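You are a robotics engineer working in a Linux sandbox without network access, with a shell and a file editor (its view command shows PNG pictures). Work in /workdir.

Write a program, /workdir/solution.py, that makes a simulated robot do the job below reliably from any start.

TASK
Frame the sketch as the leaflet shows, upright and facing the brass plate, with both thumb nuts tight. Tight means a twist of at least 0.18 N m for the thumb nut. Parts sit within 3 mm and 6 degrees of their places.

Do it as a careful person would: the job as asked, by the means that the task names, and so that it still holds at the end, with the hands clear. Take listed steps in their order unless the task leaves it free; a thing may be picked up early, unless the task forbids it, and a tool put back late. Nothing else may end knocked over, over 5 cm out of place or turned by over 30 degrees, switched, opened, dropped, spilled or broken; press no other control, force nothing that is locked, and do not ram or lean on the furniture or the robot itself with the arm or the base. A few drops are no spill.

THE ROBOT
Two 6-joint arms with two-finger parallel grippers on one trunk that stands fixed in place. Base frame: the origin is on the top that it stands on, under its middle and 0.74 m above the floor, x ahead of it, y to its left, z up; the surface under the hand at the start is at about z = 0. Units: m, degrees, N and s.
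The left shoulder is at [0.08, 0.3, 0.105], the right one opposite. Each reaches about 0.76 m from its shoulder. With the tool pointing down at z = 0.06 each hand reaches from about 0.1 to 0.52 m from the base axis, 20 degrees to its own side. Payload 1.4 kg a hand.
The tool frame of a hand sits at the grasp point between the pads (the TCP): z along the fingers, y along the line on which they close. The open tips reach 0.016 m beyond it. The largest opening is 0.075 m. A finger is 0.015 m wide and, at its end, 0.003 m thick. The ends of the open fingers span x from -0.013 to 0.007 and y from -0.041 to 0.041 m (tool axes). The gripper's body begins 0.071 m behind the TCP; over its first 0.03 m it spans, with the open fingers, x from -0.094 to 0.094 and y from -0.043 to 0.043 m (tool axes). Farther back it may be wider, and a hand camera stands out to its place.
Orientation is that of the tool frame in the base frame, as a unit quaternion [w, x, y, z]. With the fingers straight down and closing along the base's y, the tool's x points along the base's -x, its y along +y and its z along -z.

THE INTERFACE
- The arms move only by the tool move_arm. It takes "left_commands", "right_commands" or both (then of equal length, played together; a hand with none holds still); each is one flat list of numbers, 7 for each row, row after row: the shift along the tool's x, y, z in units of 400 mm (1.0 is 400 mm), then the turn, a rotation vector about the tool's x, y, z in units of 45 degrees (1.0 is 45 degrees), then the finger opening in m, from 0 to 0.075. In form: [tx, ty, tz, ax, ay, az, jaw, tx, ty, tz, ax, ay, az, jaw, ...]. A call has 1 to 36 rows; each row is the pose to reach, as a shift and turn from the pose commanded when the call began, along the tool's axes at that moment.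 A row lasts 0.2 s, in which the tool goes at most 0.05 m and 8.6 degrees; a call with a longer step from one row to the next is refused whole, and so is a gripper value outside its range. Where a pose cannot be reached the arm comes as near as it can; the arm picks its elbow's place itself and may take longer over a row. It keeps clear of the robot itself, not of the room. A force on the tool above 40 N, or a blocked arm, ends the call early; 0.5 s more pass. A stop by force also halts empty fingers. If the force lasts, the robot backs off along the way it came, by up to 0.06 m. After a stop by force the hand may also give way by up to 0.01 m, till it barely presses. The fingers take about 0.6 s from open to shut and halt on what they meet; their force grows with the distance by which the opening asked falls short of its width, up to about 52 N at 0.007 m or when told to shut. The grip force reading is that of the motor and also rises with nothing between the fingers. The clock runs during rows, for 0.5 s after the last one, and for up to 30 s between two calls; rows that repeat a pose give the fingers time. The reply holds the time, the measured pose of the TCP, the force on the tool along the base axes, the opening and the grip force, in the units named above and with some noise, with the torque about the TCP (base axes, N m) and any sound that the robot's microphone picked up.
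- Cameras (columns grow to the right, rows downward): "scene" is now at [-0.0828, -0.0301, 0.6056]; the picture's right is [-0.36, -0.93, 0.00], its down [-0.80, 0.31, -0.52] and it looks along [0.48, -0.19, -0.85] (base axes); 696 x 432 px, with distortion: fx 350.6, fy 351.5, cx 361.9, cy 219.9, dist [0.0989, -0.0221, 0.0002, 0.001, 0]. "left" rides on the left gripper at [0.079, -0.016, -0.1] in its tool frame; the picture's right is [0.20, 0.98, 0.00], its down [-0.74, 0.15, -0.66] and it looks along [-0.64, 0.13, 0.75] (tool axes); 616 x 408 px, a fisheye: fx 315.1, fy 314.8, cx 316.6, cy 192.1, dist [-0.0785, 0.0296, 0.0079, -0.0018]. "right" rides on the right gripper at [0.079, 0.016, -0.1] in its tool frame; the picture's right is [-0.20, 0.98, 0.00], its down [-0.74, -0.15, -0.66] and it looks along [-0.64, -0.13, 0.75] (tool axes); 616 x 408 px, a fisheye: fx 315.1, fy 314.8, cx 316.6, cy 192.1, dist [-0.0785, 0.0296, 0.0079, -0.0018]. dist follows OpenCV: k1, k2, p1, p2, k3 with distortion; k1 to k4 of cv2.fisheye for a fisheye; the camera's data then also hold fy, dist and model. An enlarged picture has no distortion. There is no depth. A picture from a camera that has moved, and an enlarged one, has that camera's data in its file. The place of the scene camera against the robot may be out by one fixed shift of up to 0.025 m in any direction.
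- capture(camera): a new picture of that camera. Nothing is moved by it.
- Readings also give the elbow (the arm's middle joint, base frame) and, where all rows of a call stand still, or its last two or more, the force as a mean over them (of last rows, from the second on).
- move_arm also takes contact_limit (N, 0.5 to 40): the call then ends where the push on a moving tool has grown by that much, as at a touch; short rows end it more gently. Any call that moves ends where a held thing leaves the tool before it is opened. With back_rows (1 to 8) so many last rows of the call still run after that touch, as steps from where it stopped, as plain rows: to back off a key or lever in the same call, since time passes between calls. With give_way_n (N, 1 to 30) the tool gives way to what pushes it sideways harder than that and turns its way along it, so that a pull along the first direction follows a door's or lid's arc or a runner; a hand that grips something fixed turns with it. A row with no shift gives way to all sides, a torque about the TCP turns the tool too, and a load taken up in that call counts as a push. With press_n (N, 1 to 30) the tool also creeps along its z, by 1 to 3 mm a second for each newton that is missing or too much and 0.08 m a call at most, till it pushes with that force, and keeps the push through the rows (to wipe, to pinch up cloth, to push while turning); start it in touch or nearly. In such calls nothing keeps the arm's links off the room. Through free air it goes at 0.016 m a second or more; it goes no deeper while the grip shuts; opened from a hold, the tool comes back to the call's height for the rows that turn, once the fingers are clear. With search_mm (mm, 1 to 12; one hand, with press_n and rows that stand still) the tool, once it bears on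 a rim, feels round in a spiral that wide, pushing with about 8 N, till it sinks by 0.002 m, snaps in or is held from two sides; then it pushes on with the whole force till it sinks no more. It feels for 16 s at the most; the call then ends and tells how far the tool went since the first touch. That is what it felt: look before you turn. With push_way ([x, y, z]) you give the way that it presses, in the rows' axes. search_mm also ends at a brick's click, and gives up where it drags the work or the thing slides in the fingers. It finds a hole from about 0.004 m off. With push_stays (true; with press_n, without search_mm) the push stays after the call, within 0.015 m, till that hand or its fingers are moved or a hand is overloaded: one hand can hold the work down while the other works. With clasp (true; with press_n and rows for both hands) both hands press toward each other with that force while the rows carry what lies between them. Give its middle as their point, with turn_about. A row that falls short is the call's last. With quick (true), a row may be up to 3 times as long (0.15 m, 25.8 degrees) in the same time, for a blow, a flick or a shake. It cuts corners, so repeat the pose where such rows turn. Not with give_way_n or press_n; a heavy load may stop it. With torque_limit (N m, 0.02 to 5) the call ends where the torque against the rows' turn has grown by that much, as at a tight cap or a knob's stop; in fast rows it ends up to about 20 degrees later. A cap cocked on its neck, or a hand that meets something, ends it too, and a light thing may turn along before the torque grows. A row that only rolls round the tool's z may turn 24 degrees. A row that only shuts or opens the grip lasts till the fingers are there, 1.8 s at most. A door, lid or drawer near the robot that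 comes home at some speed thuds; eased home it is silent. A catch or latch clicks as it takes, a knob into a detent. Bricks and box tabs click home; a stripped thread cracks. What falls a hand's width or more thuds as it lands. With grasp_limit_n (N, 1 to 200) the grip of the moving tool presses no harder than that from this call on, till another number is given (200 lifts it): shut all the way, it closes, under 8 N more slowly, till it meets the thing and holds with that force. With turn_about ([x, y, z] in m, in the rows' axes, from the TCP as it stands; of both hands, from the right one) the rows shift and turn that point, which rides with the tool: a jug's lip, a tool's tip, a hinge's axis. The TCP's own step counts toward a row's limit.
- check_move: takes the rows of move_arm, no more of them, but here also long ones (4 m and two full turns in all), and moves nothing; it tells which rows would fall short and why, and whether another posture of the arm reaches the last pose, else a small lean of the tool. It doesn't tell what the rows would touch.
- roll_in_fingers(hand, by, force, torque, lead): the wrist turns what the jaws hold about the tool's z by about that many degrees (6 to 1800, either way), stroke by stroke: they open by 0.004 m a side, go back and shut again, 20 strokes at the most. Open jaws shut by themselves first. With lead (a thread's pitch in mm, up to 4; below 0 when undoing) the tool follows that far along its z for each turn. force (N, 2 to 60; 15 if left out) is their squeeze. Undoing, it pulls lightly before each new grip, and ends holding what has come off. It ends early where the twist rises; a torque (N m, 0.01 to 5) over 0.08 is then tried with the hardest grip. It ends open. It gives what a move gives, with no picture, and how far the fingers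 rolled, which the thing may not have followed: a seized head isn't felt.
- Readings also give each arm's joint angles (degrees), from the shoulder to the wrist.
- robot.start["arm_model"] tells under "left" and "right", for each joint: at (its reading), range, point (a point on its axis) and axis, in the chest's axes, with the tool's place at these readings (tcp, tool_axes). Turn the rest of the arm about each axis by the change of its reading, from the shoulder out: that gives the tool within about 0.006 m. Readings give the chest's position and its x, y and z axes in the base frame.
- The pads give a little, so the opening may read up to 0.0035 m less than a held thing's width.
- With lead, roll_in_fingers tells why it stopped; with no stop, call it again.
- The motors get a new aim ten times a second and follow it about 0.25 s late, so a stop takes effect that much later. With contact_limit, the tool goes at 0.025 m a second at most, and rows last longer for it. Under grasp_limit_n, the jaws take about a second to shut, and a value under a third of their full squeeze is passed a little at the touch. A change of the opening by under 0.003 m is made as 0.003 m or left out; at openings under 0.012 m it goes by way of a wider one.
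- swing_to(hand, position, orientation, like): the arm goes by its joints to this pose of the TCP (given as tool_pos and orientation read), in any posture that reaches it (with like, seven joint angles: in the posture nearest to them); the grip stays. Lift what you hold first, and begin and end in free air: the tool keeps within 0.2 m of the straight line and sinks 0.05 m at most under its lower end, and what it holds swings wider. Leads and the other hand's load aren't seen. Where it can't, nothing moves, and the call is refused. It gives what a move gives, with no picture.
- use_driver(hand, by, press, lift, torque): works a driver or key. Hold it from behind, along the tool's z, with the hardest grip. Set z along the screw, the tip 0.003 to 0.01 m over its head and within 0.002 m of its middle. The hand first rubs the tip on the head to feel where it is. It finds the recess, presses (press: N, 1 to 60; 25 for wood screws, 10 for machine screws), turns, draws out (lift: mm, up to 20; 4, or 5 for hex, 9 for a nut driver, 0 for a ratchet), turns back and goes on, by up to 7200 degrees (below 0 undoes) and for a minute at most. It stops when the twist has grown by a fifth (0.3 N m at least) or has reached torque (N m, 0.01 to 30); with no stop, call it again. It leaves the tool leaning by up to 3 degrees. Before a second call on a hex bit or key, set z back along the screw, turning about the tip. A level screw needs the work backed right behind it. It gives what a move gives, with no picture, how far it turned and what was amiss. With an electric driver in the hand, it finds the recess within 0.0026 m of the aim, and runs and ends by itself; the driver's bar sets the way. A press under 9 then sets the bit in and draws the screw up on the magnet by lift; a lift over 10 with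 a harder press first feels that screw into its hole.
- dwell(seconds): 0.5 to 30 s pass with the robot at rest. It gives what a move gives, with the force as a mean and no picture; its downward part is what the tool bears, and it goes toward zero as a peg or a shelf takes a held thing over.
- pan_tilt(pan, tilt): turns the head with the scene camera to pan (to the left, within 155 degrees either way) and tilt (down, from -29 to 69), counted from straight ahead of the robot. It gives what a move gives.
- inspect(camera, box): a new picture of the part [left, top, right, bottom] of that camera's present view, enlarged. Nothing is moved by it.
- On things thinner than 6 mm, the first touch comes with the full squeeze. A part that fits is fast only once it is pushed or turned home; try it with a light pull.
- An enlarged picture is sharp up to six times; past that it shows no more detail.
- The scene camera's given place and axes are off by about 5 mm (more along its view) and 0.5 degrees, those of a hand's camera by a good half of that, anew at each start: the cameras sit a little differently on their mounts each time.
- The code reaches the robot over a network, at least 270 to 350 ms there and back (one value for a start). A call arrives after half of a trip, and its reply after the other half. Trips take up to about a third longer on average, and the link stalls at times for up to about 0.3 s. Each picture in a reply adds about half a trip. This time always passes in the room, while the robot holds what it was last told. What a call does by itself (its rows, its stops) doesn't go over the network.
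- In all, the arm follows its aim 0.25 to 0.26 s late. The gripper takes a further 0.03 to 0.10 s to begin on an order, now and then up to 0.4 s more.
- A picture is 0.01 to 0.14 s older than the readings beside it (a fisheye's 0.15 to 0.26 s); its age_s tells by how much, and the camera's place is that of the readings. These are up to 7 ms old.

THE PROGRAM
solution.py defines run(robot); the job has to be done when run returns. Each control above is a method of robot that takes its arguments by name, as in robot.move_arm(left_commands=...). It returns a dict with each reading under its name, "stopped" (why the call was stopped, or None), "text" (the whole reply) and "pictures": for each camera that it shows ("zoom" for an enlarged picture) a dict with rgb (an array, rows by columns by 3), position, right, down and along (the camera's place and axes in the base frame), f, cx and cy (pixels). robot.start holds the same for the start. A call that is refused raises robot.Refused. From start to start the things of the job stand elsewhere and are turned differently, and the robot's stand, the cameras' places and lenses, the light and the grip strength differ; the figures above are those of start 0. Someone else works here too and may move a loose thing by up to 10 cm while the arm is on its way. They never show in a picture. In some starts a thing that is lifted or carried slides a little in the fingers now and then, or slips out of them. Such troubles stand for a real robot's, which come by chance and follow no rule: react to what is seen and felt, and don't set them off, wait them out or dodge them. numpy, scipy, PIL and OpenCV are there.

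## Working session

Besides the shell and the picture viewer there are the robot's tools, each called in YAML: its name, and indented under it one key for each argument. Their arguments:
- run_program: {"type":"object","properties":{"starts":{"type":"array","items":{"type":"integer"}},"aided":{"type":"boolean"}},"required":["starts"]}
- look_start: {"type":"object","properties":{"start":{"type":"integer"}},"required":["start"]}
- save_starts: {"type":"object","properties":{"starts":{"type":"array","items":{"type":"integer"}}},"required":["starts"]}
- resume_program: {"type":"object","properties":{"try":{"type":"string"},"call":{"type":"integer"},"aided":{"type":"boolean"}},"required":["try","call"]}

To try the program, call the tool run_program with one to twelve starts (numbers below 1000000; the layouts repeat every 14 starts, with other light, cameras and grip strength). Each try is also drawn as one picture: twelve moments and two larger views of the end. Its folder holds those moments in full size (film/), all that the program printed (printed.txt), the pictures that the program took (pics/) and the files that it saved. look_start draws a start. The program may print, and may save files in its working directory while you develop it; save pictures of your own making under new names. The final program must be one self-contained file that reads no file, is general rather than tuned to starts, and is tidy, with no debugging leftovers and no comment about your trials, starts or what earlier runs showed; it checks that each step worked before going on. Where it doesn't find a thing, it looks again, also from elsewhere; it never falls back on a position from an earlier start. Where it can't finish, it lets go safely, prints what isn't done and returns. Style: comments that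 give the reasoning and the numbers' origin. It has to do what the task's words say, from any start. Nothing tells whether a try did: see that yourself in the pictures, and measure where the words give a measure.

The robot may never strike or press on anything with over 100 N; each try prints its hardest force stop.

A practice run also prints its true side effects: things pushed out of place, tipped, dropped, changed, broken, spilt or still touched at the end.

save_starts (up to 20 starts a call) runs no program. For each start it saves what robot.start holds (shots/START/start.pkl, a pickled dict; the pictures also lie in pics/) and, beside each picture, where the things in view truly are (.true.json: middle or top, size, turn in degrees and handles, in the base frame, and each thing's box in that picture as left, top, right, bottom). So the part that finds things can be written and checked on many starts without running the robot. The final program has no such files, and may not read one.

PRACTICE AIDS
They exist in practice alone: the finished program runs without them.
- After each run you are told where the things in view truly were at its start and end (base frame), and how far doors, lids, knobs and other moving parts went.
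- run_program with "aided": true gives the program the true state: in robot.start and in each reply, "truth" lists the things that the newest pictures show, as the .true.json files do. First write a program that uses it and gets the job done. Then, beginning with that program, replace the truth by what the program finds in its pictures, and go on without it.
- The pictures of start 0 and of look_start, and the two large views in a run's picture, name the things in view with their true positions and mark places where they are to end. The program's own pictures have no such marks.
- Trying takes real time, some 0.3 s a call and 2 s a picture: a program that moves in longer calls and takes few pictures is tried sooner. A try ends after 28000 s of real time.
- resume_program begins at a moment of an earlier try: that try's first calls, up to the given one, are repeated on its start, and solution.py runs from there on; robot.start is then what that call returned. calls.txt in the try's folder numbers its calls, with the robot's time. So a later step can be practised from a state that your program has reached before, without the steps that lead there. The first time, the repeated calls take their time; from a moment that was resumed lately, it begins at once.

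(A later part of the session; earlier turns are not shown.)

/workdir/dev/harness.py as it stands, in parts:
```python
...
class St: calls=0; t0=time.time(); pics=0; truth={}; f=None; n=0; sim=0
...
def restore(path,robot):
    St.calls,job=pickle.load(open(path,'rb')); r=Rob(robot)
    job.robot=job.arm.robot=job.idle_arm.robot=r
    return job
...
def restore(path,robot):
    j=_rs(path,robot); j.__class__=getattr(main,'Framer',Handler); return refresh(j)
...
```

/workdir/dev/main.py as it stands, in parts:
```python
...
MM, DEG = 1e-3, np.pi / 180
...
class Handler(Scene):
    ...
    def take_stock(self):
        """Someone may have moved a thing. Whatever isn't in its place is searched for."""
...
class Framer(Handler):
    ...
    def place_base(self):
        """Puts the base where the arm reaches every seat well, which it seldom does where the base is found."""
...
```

View /workdir/runs/030_start0/film.png

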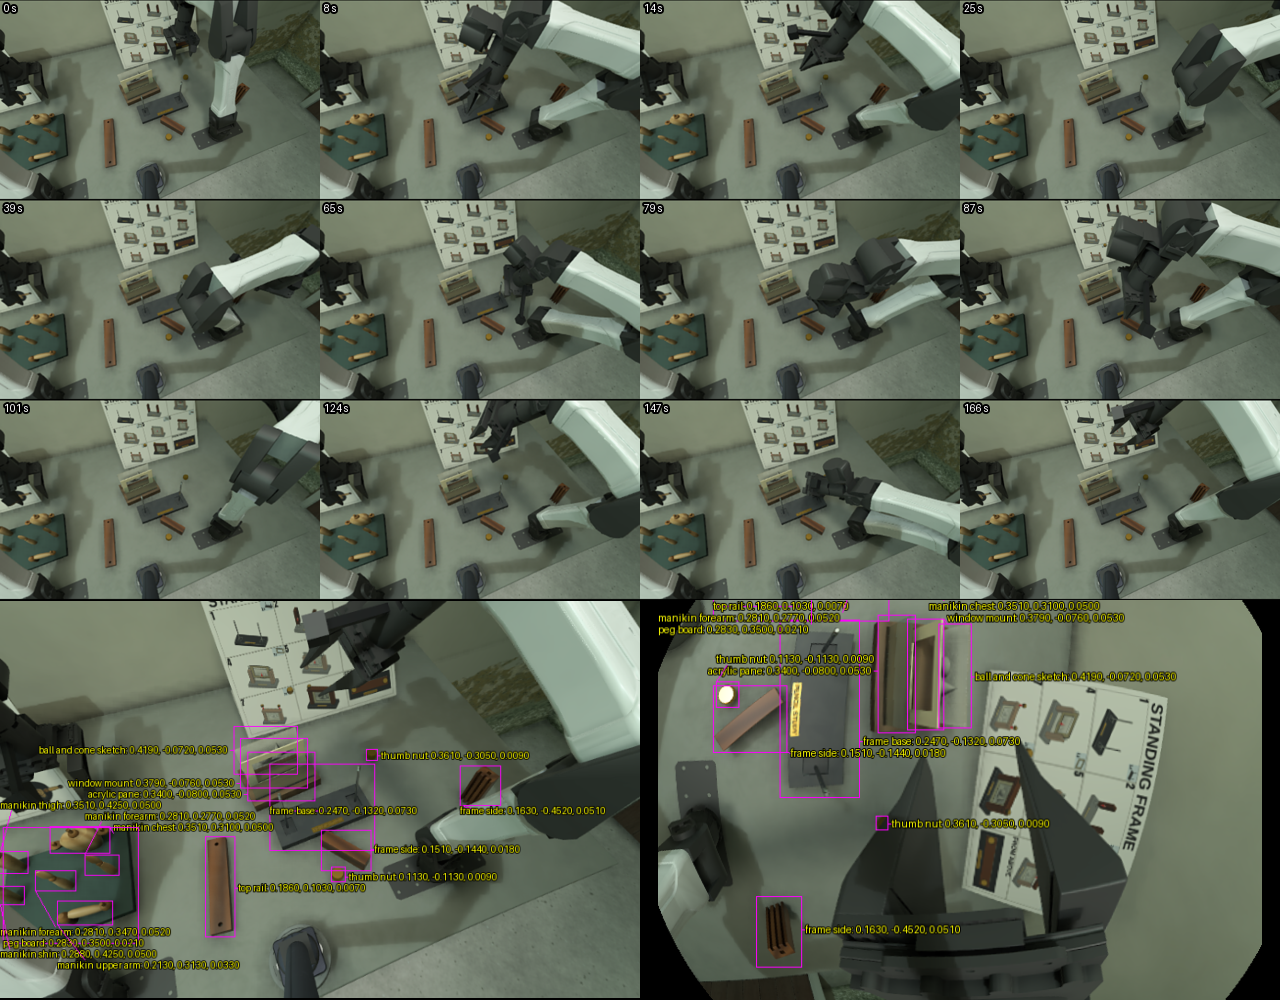

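```bash
cd /workdir && grep -A24 CRASH runs/030_start2/log.txt | tail -9 | cut -c1-160; cat > solution.py <<'E'
import sys; sys.path.insert(0,'/workdir/dev')
from harness import *
def run(robot):
    o=robot.move_arm
    def mv(**k):
        r=o(**k); print(St.calls+1,' ; '.join(l for l in r['text'].split('\n') if not l.startswith(('left_','chest','head','time','right_c','right_t','right_o','right_w','right_g','right_e')))[:700]); return r
    class R:
        start=robot.start; Refused=robot.Refused; move_arm=staticmethod(mv); capture=robot.capture; inspect=robot.inspect
    j=restore('/workdir/runs/030_start0/ck_23_survey.pkl',R)
    try:
        j.take_stock(); j.place_base()
    except Trouble as e: print(e, j.arm.aim/DEG, j.arm.q/DEG)
    r=robot.check_move(right_commands=[0,0,.1,0,0,0,.04]); print(r.keys()); print(r['text'][:600])
E
```

```text
    ~~~~~~~~~^^^^^^^^^^^^^^^^^^^^^^^
  File "/workdir/dev/main.py", line 1105, in look
    return self.measure(picture, part)
           ~~~~~~~~~~~~^^^^^^^^^^^^^^^
  File "/workdir/dev/harness.py", line 38, in me
    St.all=[]; St.name=part.name; r=_me(s,pic,part); m=St.m
                                    ~~~^^^^^^^^^^^^
  File "/workdir/dev/main.py", line 1087, in measure
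    match = best_match(picture, part.shape, part.seen_from(camera), part.doubt(camera), hidden)
```

resume_program:
  try: "030_start0"
  call: 23
  aided: true

```text
start 0: the program ran to its end; ended at 68 s after 13 calls; force stops 0; side effects: none; picture: runs/031_start0/film.png
truly, at the start (base frame, m): frame base middle [0.248, -0.14, 0.073], turned -89.0 degrees; frame side middle [0.163, -0.452, 0.051], turned -73.0 degrees; frame side middle [0.151, -0.144, 0.018], turned 126.0 degrees; ball and cone sketch middle [0.419, -0.072, 0.053], turned -84.0 degrees; window mount middle [0.379, -0.076, 0.053], turned -84.0 degrees; acrylic pane middle [0.34, -0.08, 0.053], turned -84.0 degrees; top rail middle [0.186, 0.103, 0.007], turned -9.0 degrees; thumb nut middle [0.113, -0.113, 0.009], turned -145.0 degrees; thumb nut middle [0.361, -0.305, 0.009], turned 15.0 degrees; manikin chest middle [0.351, 0.31, 0.05], turned -90.0 degrees; manikin forearm middle [0.281, 0.277, 0.052], turned -90.0 degrees; manikin forearm middle [0.281, 0.347, 0.052], turned -90.0 degrees; manikin thigh middle [0.351, 0.425, 0.05], turned -90.0 degrees; peg board middle [0.283, 0.35, 0.021], turned -90.0 degrees; manikin shin middle [0.288, 0.425, 0.05], turned -90.0 degrees; manikin upper arm middle [0.213, 0.313, 0.033], turned -90.0 degrees
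truly, at the end (base frame, m): frame base middle [0.248, -0.14, 0.073], turned -89.0 degrees; frame side middle [0.151, -0.144, 0.018], turned 126.0 degrees; ball and cone sketch middle [0.419, -0.072, 0.053], turned -84.0 degrees; window mount middle [0.379, -0.076, 0.053], turned -84.0 degrees; acrylic pane middle [0.34, -0.08, 0.053], turned -84.0 degrees; top rail middle [0.186, 0.103, 0.007], turned -9.0 degrees; thumb nut middle [0.113, -0.113, 0.009], turned -145.0 degrees; thumb nut middle [0.361, -0.305, 0.009], turned 15.0 degrees; manikin chest middle [0.351, 0.31, 0.05], turned -90.0 degrees; manikin forearm middle [0.281, 0.277, 0.052], turned -90.0 degrees; manikin forearm middle [0.281, 0.347, 0.052], turned -90.0 degrees; manikin thigh middle [0.351, 0.425, 0.05], turned -90.0 degrees; peg board middle [0.283, 0.35, 0.021], turned -90.0 degrees; manikin shin middle [0.288, 0.425, 0.05], turned -90.0 degrees; manikin upper arm middle [0.213, 0.313, 0.033], turned -90.0 degrees; sheet rack middle [0.377, -0.076, 0.012], turned -84.0 degrees
30 right_joint angles: [26.3, -42.9, 0.0, 134.0, 66.4, 103.1, 40.4] ; right joints allow a turn about the tool's z of: [80.0, -40.0]
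31 right_joint angles: [74.1, -46.3, 0.0, 147.4, 54.4, 112.8, 31.7] ; right joints allow a turn about the tool's z of: [80.0, 0.0]
33 right_joint angles: [74.1, -46.3, 0.0, 147.4, 54.3, 112.8, 31.6] ; right hand out of reach, approached as far as the arm can: row 1 (row 1: the arm would meet the robot's body; short by 0.007 m and 1.0 degrees) ; right joints allow a turn about the tool's z of: [80.0, 0.0]
35 right_mean force: [0.71, 0.11, 1.03] ; right_joint angles: [74.4, -46.2, 0.0, 147.5, 54.3, 113.1, 31.6] ; right joints allow a turn about the tool's z of: [80.0, 0.0]
the fingers missed the side [ 74.18 -45.57 159.07  41.12  22.75  31.23] [ 74.36 -46.22 147.46  54.3   23.15  31.59]
dict_keys(['stopped', 'text', 'right hand would fall short', 'truth', 'pictures'])
right hand would fall short: row 1 (row 1: the arm would meet the robot's body; short by 0.04 m and 0.0 degrees; another posture of the arm reaches the last pose)
```

```bash
cd /workdir; ls; ls src dev; wc -l src/*.py; cat dev/harness.py; cat dev/build.py; cat dev/ed.py
```

```text
dev
pics
runs
shots
solution.py
src
start0
dev:
__pycache__
b1.py
b2.py
build.py
cand.py
ctl.py
d1.py
d2.py
dbg.py
dry.py
dryall
ed.py
f1.py
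f2.py
f3.py
f4.py
f5.py
f6.py
geo.py
harness.py
k1.py
k2.py
k3.py
l
layouts.pkl
ll
main.py
main_old.py
map.py
n1.py
n2.py
plan.py
plan2.py
plan3.py
plan4.py
resid.py
rob.py
t1.py
t10.py
t11.py
t12.py
t2.py
t3.py
t4.py
t5.py
t6.py
t7.py
t8.py
t9.py
trk.py
v
viz.py

src:
00_head.py
10_geometry.py
20_shapes.py
30_belief.py
40_pictures.py
50_arm.py
60_scene.py
70_plans.py
80_handling.py
90_job.py
    11 src/00_head.py
   151 src/10_geometry.py
   187 src/20_shapes.py
   167 src/30_belief.py
   270 src/40_pictures.py
   194 src/50_arm.py
   205 src/60_scene.py
   269 src/70_plans.py
   297 src/80_handling.py
   287 src/90_job.py
  2038 total
"""dev wrapper: logs to log.txt, saves overlays, checkpoints"""
import sys,pickle,time,os,traceback
sys.path.insert(0,'/workdir/dev')
import main; from main import *; from dbg import overlay
np.set_printoptions(suppress=True,linewidth=200,precision=2)
class St: calls=0; t0=time.time(); pics=0; truth={}; f=None; n=0; sim=0
def log(*a):
    if St.f is None: St.f=open('log.txt','a')
    print('[%d %.0fs]'%(St.calls,time.time()-St.t0),*a,file=St.f,flush=True)
main.log=log; main.print=lambda *a:None
class Rob:
    def __init__(s,r): s.r=r; s.start=r.start; s.Refused=r.Refused
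    def __getattr__(s,n):
        if n.startswith('__') or n=='r': raise AttributeError(n)
        def f(**k):
            o=getattr(s.r,n)(**k); St.calls+=1
            if o.get('truth'): St.truth=o['truth']
            if n not in('capture','inspect'):
                t=o['text']
                if o.get('stopped') or n not in('move_arm',) or 'sound' in t or 'hear' in t: log(n,'|',o.get('stopped'),'|',' ; '.join(l for l in t.split('\n') if not l.startswith(('left_','right_','chest','head','time')))[:400])
            return o
        return f
    def __reduce__(s): return (int,())
def fmt(M):
    d=unstep(M); return '%s %s'%(np.round(d[:3]/MM,1),np.round(d[3:]/DEG,1))
main.fmt=fmt
def save(m,tag):
    os.makedirs('ov',exist_ok=True); St.n+=1
    cv2.imwrite('ov/%04d_%02d_%s.jpg'%(St.calls,St.n%100,tag.replace(' ','')),overlay(m)[:,:,::-1],[1,88])
_bm=main.best_match; _me=Scene.measure; _cf=Scene.confirm
def bm(p,sh,M,S,h):
    m=_bm(p,sh,M,S,h); St.m=m; St.M=M; St.h=h
    if m is not None: St.all.append(m)
    with open('cases.pkl','ab') as f: pickle.dump(dict(call=St.calls,lens={k:v for k,v in p.data.items() if k!='rgb'},colour=p.camera.table_colour,name=St.name,M=M,S=S,cells=[c.cell_contents for c in h.__closure__]),f)
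    return m
St.all=[]; main.best_match=bm
def me(s,pic,part):
    St.all=[]; St.name=part.name; r=_me(s,pic,part); m=St.m
    if m is None: log('   see',pic.camera.name,part.name,'-')
    else: log('   see',pic.camera.name,part.name,r,'n%d q%.2f s%.0f c%.2f'%(len(m.points),m.quality,m.surprise,m.colour_share(St.h)),fmt(inv(St.M)@m.M)); save(m,pic.camera.name+'_'+part.name)
    return r
def cf(s,part,spot,rest,cam):
    St.all=[]; St.name=part.name; r=_cf(s,part,spot,rest,cam); A=sorted(St.all,key=lambda m:-m.explained*(1+m.marks_seen()))
    log('  confirm',cam.name,part.name,r,fmt(spot),'rests',len(rest),' '.join('e%.0f/q%.2f/s%.0f/c%.2f'%(m.explained,m.quality,m.surprise,m.colour_share(St.h)) for m in A[:4]))
    if A: save(A[0],'cf_'+cam.name+'_'+part.name)
    return r
Scene.measure=me; Scene.confirm=cf
def checkpoint(job,name):
    with open('ck_%d_%s.pkl'%(St.calls,name),'wb') as f: pickle.dump((St.calls,job),f)
    log('CHECKPOINT',name)
main.checkpoint=checkpoint
def restore(path,robot):
    St.calls,job=pickle.load(open(path,'rb')); r=Rob(robot)
    job.robot=job.arm.robot=job.idle_arm.robot=r
    return job
def report(job):
    for p in job.loose+job.sheets:
        if p.found: M=p.pose; log('   at',p.name,np.round(apply(M,[p.shape.size*EZ/2])[0]/MM,1),'yaw %.1f'%(heading(M[:3,0])/DEG),'up',np.round(M[2,:3],2))
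        else: log('   MISSING',p.name)
    t=job.arm.tool; x=job.belief.x; log('   cal',x[t.offset]/DEG,x[t.sag]/DEG,x[t.foot]/spread(1,1),x[job.arm.camera.block]/spread(1,1),x[job.head.block]/spread(1,1))
def refresh(job):
    """give a restored job the present shapes and grips"""
    class R: start=pickle.load(open('/workdir/shots/0/start.pkl','rb'))
    new=type(job)(R)
    for a,b in zip(job.loose+job.sheets,new.loose+new.sheets):
        for k,v in b.__dict__.items():
            if k in('shape','grips','lift','mass','rock') or k not in a.__dict__: setattr(a,k,v)
    for a,b in((job,new),(job.arm,new.arm)):
        for k,v in b.__dict__.items():
            if k not in a.__dict__: setattr(a,k,v)
    return job
_rs=restore
def restore(path,robot):
    j=_rs(path,robot); j.__class__=getattr(main,'Framer',Handler); return refresh(j)
def drive(robot,ck=None,upto=99,pre=None):
    if ck: j=restore('/workdir/runs/'+ck,robot)
    else:
        j=Framer(Rob(robot)); j.look_round(); j.done=0; report(j); checkpoint(j,'survey')
    if pre: pre(j)
    try:
        for i,(name,*st) in enumerate(j.steps()):
            if j.done<=i<upto:
                log('STEP',name); j.attempt(*st); j.done=i+1; checkpoint(j,'s%d'%j.done)
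        log('DONE')
    except Unfinished as e: log('UNFINISHED',e)
    except Exception: log('CRASH',traceback.format_exc())
    if upto==99:
        try: j.withdraw()
        except Exception: log('CRASH',traceback.format_exc())
    return j
import glob,sys
code='\n\n'.join(open(f).read().rstrip('\n')+'\n' for f in sorted(glob.glob('/workdir/src/*.py')))
open('/workdir/dev/main.py','w').write(code)
if 'final' in sys.argv: open('/workdir/solution.py','w').write(code)
def sub(f,a,b,n=1):
    f='/workdir/src/'+f if '/' not in f else f
    import glob; f=glob.glob(f+'*')[0]
    s=open(f).read(); assert s.count(a)>=1,(f,a); assert s.count(a)==n or n==0,('count',s.count(a),a); open(f,'w').write(s.replace(a,b))
def cut(f,a,b,new):
    """replace from start of a up to (not incl.) b; b=None -> end"""
    import glob; f=glob.glob('/workdir/src/'+f+'*')[0]
    s=open(f).read(); i=s.index(a); k=len(s) if b is None else s.index(b,i+1); open(f,'w').write(s[:i]+new+s[k:])
```

```bash
cd /workdir; cat src/00_head.py src/10_geometry.py src/20_shapes.py
```

```text
"""Assembles the standing frame."""

import functools
import itertools
from dataclasses import dataclass

import cv2
import numpy as np
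from scipy.ndimage import gaussian_filter1d
from scipy.spatial.distance import cdist
from scipy.spatial.transform import Rotation
# ---------------------------------------------------------------- poses
# Metres and radians throughout. A pose is a 4x4 matrix; most helpers take stacks of them.

MM, DEG = 1e-3, np.pi / 180
EX, EY, EZ = np.eye(3)


def pose(R=np.eye(3), p=(0, 0, 0)):
    M = np.eye(4)
    M[:3, :3], M[:3, 3] = R, p
    return M


def shift(x=0.0, y=0.0, z=0.0):
    return pose(p=(x, y, z))


def spin(axis, angle):
    """Turn about x, y or z (axis 0, 1, 2); the angle may be an array."""
    angle = np.asarray(angle, float)
    M = np.tile(np.eye(4), angle.shape + (1, 1))
    i, j = (axis + 1) % 3, (axis + 2) % 3
    M[..., i, i] = M[..., j, j] = np.cos(angle)
    M[..., j, i] = np.sin(angle)
    M[..., i, j] = -M[..., j, i]
    return M


def inv(M):
    out = np.zeros_like(M)
    out[..., :3, :3] = np.swapaxes(M[..., :3, :3], -1, -2)
    out[..., :3, 3] = -np.einsum("...ji,...j->...i", M[..., :3, :3], M[..., :3, 3])
    out[..., 3, 3] = 1
    return out


def apply(M, points):
    """Points (n, 3) under one pose or under a stack of poses."""
    offset = M[:3, 3] if M.ndim == 2 else M[..., None, :3, 3]
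    return np.asarray(points) @ np.swapaxes(M[..., :3, :3], -1, -2) + offset


def step(d):
    """The pose of a small move d = (shift, rotation vector)."""
    return pose(Rotation.from_rotvec(d[3:]).as_matrix(), d[:3])


def unstep(M):
    return np.r_[M[:3, 3], Rotation.from_matrix(M[:3, :3]).as_rotvec()]


def between(A, B, fractions):
    d = unstep(inv(A) @ B)
    return np.array([A @ step(d * f) for f in fractions])


def adjoint(M):
    """Takes small moves in the axes of M to moves in the axes that M is given in."""
    R, out = M[:3, :3], np.zeros((6, 6))
    out[:3, :3] = out[3:, 3:] = R
    out[:3, 3:] = np.cross(M[:3, 3], R.T).T
    return out


def on_table(x, y, yaw):
    return shift(x, y) @ spin(2, yaw)


def heading(v):
    return np.arctan2(v[..., 1], v[..., 0])


def wrap(angle):
    return (angle + np.pi) % (2 * np.pi) - np.pi


def norm(v):
    return np.linalg.norm(v, axis=-1)


def box_corners(lo, hi):
    return np.array(list(itertools.product(*zip(lo, hi))), float)


# ---------------------------------------------------------------- the arm's geometry
# Link lengths and ranges are those of robot.start["arm_model"], with the joints renamed
# (turn, shoulder, elbow, wrist pitch, wrist yaw, roll) and the left arm's mirrored signs undone.

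FOOT = {"left": (0.06, 0.3, 0.105), "right": (0.06, -0.3, 0.105)}
LINKS = [((0, 0, 0), 2), ((0.02, 0, 0), 1), ((0, 0, 0.264), 1),
         ((-0.06, 0, 0.245), 1), ((0, 0, 0.074), 0), ((0, 0, 0), 2)]
TCP = np.array([0.044, 0, 0.1663])
Q_LOW = np.array([-148, -88, 26, -88, -88, -118]) * DEG   # elbow: 12 degrees short of straight
Q_HIGH = np.array([148, 118, 175, 88, 88, 118]) * DEG
DOWN = spin(1, np.pi)                                     # fingers down, the camera toward -x


def link_frames(hand, q):
    """Frames of the six links and of the tool, (..., 7, 4, 4)."""
    q, M, frames = np.asarray(q), shift(*FOOT[hand]), []
    for i, (offset, axis) in enumerate(LINKS):
        M = M @ shift(*offset) @ spin(axis, q[..., i])
        frames.append(M)
    return np.stack(frames + [M @ shift(*TCP)], -3)


def forward(hand, q):
    return link_frames(hand, q)[..., 6, :, :]


def inverse(hand, M):
    """Joint angles (elbow up) for tool poses; out of reach gives a straight elbow, which is out of range."""
    wrist = M[..., :3, 3] - M[..., :3, :3] @ TCP - FOOT[hand]
    turn = heading(wrist)
    R = spin(2, -turn) @ M
    pitch = np.arctan2(R[..., 0, 2], R[..., 2, 2]) % (2 * np.pi)
    yaw = np.arcsin(np.clip(-R[..., 1, 2], -1, 1))
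    roll = np.arctan2(R[..., 1, 0], R[..., 1, 1])
    out = norm(wrist[..., :2]) - 0.02 - 0.074 * np.sin(pitch)
    up = wrist[..., 2] - 0.074 * np.cos(pitch)
    a, b = 0.264, np.hypot(0.245, 0.06)
    bend = np.arccos(np.clip((out ** 2 + up ** 2 - a * a - b * b) / (2 * a * b), -1, 1))
    shoulder = np.arctan2(out, up) - np.arctan2(b * np.sin(bend), a + b * np.cos(bend))
    elbow = bend + np.arctan2(0.06, 0.245)
    return np.stack([turn, shoulder, elbow, pitch - shoulder - elbow, yaw, roll], -1)


def range_left(q):
    """How far the tightest joint is from its end."""
    return np.minimum(q - Q_LOW, Q_HIGH - q).min(-1)


def joint_axes(frames):
    return np.stack([frames[..., i, :3, axis] for i, (_, axis) in enumerate(LINKS)], -2)


def joint_twists(frames):
    """6x6: how each joint moves what lies beyond it, as a small move about the origin."""
    axes = joint_axes(frames)
    return np.hstack([np.cross(frames[:6, :3, 3], axes), axes]).T


def gravity_load(frames):
    """Rough torque of the arm's own weight on each joint (N m); only its trend matters."""
    places, axes = frames[..., :3, 3], joint_axes(frames)
    load = np.zeros(axes.shape[:-1])
    for link, mass in ((1, 1.4), (2, 1.0), (3, 0.8), (5, 0.9)):
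        middle = (places[..., link, :] + places[..., link + 1, :]) / 2
        torque = np.cross(middle[..., None, :] - places[..., :link + 1, :], -9.81 * mass * EZ)
        load[..., :link + 1] += (torque * axes[..., :link + 1, :]).sum(-1)
    return load
# ---------------------------------------------------------------- the parts' shapes
# Sizes in millimetres, measured from close pictures. Each part's origin is the middle of its foot.

class Shape:
    """What a part looks like (its edges, a sample every millimetre) and the boxes that it fills."""

    def __init__(self, colour):
        self.colour = colour
        self.samples = np.zeros((0, 13))   # point, direction, the two faces' normals, number of the edge
        self.rounds = []                   # upright cylinders, whose outline depends on the view
        self.boxes = []
        self.hull = []                     # fewer boxes, to keep clear of
        self.brass_marks = []              # points that tell its front from its back
        self.rests = [[np.eye(4)]]         # the ways in which it can lie on the table, grouped by outline
        self.twins = [np.eye(4)]           # the turns that leave it as good as it was
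        self.turn_symmetry = 2             # how often it looks the same in a full turn

    def add_samples(self, points, directions, one, other):
        columns = np.broadcast_arrays(np.asarray(points) * MM, directions, one, other)
        number = np.full((len(points), 1), len(self.samples))
        self.samples = np.vstack([self.samples, np.hstack([*columns, number])])

    def edge(self, a, b, one, other):
        a, b = np.array(a, float), np.array(b, float)
        n = max(1, round(norm(b - a)))
        self.add_samples(a + np.outer((np.arange(n) + 0.5) / n, b - a), (b - a) / norm(b - a), one, other)

    def line_loop(self, corners, normal):
        for a, b in zip(corners, corners[1:] + corners[:1]):
            self.edge(a, b, normal, normal)

    def rectangle(self, x0, x1, y0, y1, z, normal=EZ):
        self.line_loop([(x0, y0, z), (x1, y0, z), (x1, y1, z), (x0, y1, z)], normal)

    def circle(self, x, radius, z, normal=EZ, rim=False):
        for quarter in range(4):
            n = int(np.ceil(radius * np.pi / 2))
            angle = (quarter + (np.arange(n) + 0.5) / n) * np.pi / 2
            out = np.c_[np.cos(angle), np.sin(angle), np.zeros(n)]
            self.add_samples((x, 0, z) + radius * out, np.cross(EZ, out), normal, out if rim else normal)

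    def prism(self, outline, foot, top):
        """The outline runs anticlockwise. Inside corners lie in the dark and are left out."""
        corners, height = np.c_[outline, np.full(len(outline), foot)], top - foot
        runs = np.roll(corners, -1, 0) - corners
        normals = np.cross(runs / norm(runs)[:, None], EZ)
        for i, (a, run) in enumerate(zip(corners, runs)):
            self.edge(a, a + run, normals[i], -EZ)
            self.edge(a + height * EZ, a + run + height * EZ, normals[i], EZ)
            if np.cross(normals[i - 1], normals[i])[2] > 0:
                self.edge(a, a + height * EZ, normals[i - 1], normals[i])

    def fill(self, lo, hi):
        self.boxes.append(np.array([lo, hi], float) * MM)

    def block(self, length, width, height, bevel=0.0):
        x, y = length / 2, width / 2
        self.prism([(-x, -y), (x, -y), (x, y), (-x, y)], bevel, height)
        self.set_size(length, width, height)

    def set_size(self, *size):
        self.size = np.array(size) * MM
        self.hull.append(np.array([self.size * (-0.5, -0.5, 0), self.size * (0.5, 0.5, 1)]))

    @property
    def middle(self):
        return self.size * EZ / 2

    def corners(self):
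        return box_corners(*self.hull[0])

    def skin(self):
        """Points on the hull, at most 15 mm apart."""
        points = []
        for lo, hi in self.hull:
            steps = [np.linspace(a, b, int((b - a) / (15 * MM)) + 2) for a, b in zip(lo, hi)]
            grid = np.array(list(itertools.product(*steps)))
            points.append(grid[((grid == lo) | (grid == hi)).any(1)])
        return np.vstack(points)

    def edges_from(self, eye):
        """The samples on edges that face the eye, which is given in the part's axes."""
        towards = eye - self.samples[:, :3]
        facing = np.maximum((towards * self.samples[:, 6:9]).sum(1), (towards * self.samples[:, 9:12]).sum(1))
        found = [self.samples[facing > 0]]
        for x, radius, z0, z1 in self.rounds:
            away = eye[:2] - (x * MM, 0)
            for side in (-1, 1):
                angle = heading(away) + side * np.arccos(min(1, radius * MM / norm(away)))
                outline = np.zeros((round(z1 - z0), 13))
                outline[:, :2] = np.array([x + radius * np.cos(angle), radius * np.sin(angle)]) * MM
                outline[:, 2] = (z0 + 0.5 + np.arange(len(outline))) * MM
                outline[:, 5], outline[:, 12] = 1, -len(found)
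                found.append(outline)
        return np.vstack(found)


ROD_X, ROD_TOP = 79 * MM, 145 * MM
BASE_TOP, POCKET_FLOOR, SIDE_TOP = 20 * MM, 16 * MM, 118 * MM
HOLE_X = 3 * MM            # a side's hole lies this far behind its middle
GROOVE_PITCH = 11.2 * MM
SLOT_PITCH, SLOT_FLOOR = 40 * MM, 5 * MM


def base_shape():
    """The brass plate marks the front, which is toward -y."""
    shape = Shape("slate")
    shape.block(210, 80, 20, bevel=1.8)
    shape.fill((-105, -40, 1.8), (105, 40, 20))
    shape.rectangle(-35, 35, -37, -25, 20.6)
    shape.brass_marks = np.array([(x, -31, 20) for x in range(-30, 31, 5)]) * MM
    shape.turn_symmetry = 1
    for side in (-1, 1):
        shape.rectangle(side * 63, side * 89, -19, 19, 20.1)
        shape.rounds.append((side * 79, 2.7, 24, 127))
        shape.circle(side * 79, 1.9, 145.5)
        shape.fill((side * 79 - 2.1, -2.1, 20), (side * 79 + 2.1, 2.1, 144.5))
        shape.hull.append(np.array([(side * 79 - 3, -3, 0), (side * 79 + 3, 3, 146)]) * MM)
    return shape


def side_shape():
    """The three grooves are on the face toward -x."""
    shape = Shape("wood")
    outline = [(12, -18), (12, 18), (-12, 18)]
    for y in (11.2, 0, -11.2):
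        outline += [(-12, y + 2.25), (-5, y + 2.25), (-5, y - 2.25), (-12, y - 2.25)]
    shape.prism(outline + [(-12, -18)], 0, 102)
    shape.set_size(24, 36, 102)
    shape.turn_symmetry = 1
    shape.twins.append(shift(z=102 * MM) @ spin(0, np.pi))
    lying = spin(1, 90 * DEG) @ shift(z=-51 * MM)
    shape.rests.append([shift(z=z * MM) @ spin(0, roll * DEG) @ lying for roll, z in ((90, 18), (0, 12), (180, 12))])
    shape.rectangle(-0.65, 6.65, -3.65, 3.65, 102)
    shape.rectangle(-0.65, 6.65, -3.65, 3.65, 0, -EZ)
    shape.fill((-5, -18, 0), (12, 18, 102))
    for y0, y1 in ((-18, -13.45), (-8.95, -2.25), (2.25, 8.95), (13.45, 18)):
        shape.fill((-12, y0, 0), (-4, y1, 102))
    return shape


def rail_shape():
    shape = Shape("wood")
    shape.block(184, 36, 14)
    shape.fill((-92, -18, 0), (92, 18, 14))
    shape.twins.append(spin(2, np.pi))
    for x in (-79, 79):
        shape.circle(x, 4, 14)
        shape.circle(x, 4, 0, -EZ)
    return shape


def rack_shape():
    shape = Shape("wood")
    shape.block(160, 110, 24)
    shape.fill((-80, -55, 0), (80, 55, 24))
    for y in (-40, 0, 40):
        shape.rectangle(-71.5, 71.5, y - 2.4, y + 2.4, 24)
    return shape


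def sheet_shape(colour, window=False):
    shape = Shape(colour)
    shape.block(140, 2.9, 96)
    strips = [(-70, 70, 0, 96)]
    if window:
        strips = [(-70, -50, 0, 96), (50, 70, 0, 96), (-70, 70, 0, 14), (-70, 70, 82, 96)]
        for side in (-1, 1):
            shape.line_loop([(x, side * 1.45, z) for x, z in ((-50, 14), (50, 14), (50, 82), (-50, 82))], side * EY)
    for x0, x1, z0, z1 in strips:
        shape.fill((x0, -1.45, z0), (x1, 1.45, z1))
    return shape


def nut_shape():
    shape = Shape("brass")
    shape.set_size(26, 26, 18)
    shape.turn_symmetry = 360
    shape.twins = list(spin(2, np.arange(0, 360, 15) * DEG))
    shape.circle(0, 10.95, 18, rim=True)
    shape.circle(0, 12.8, 5, -EZ, rim=True)   # the knurl, which has a narrower collar under it
    shape.circle(0, 9.7, 0, -EZ, rim=True)
    shape.rounds.append((0, 12.8, 5, 16))
    for x, y in ((9, 9), (11.7, 5), (5, 11.7)):
        shape.fill((-x, -y, 5), (x, y, 16))
    return shape
```

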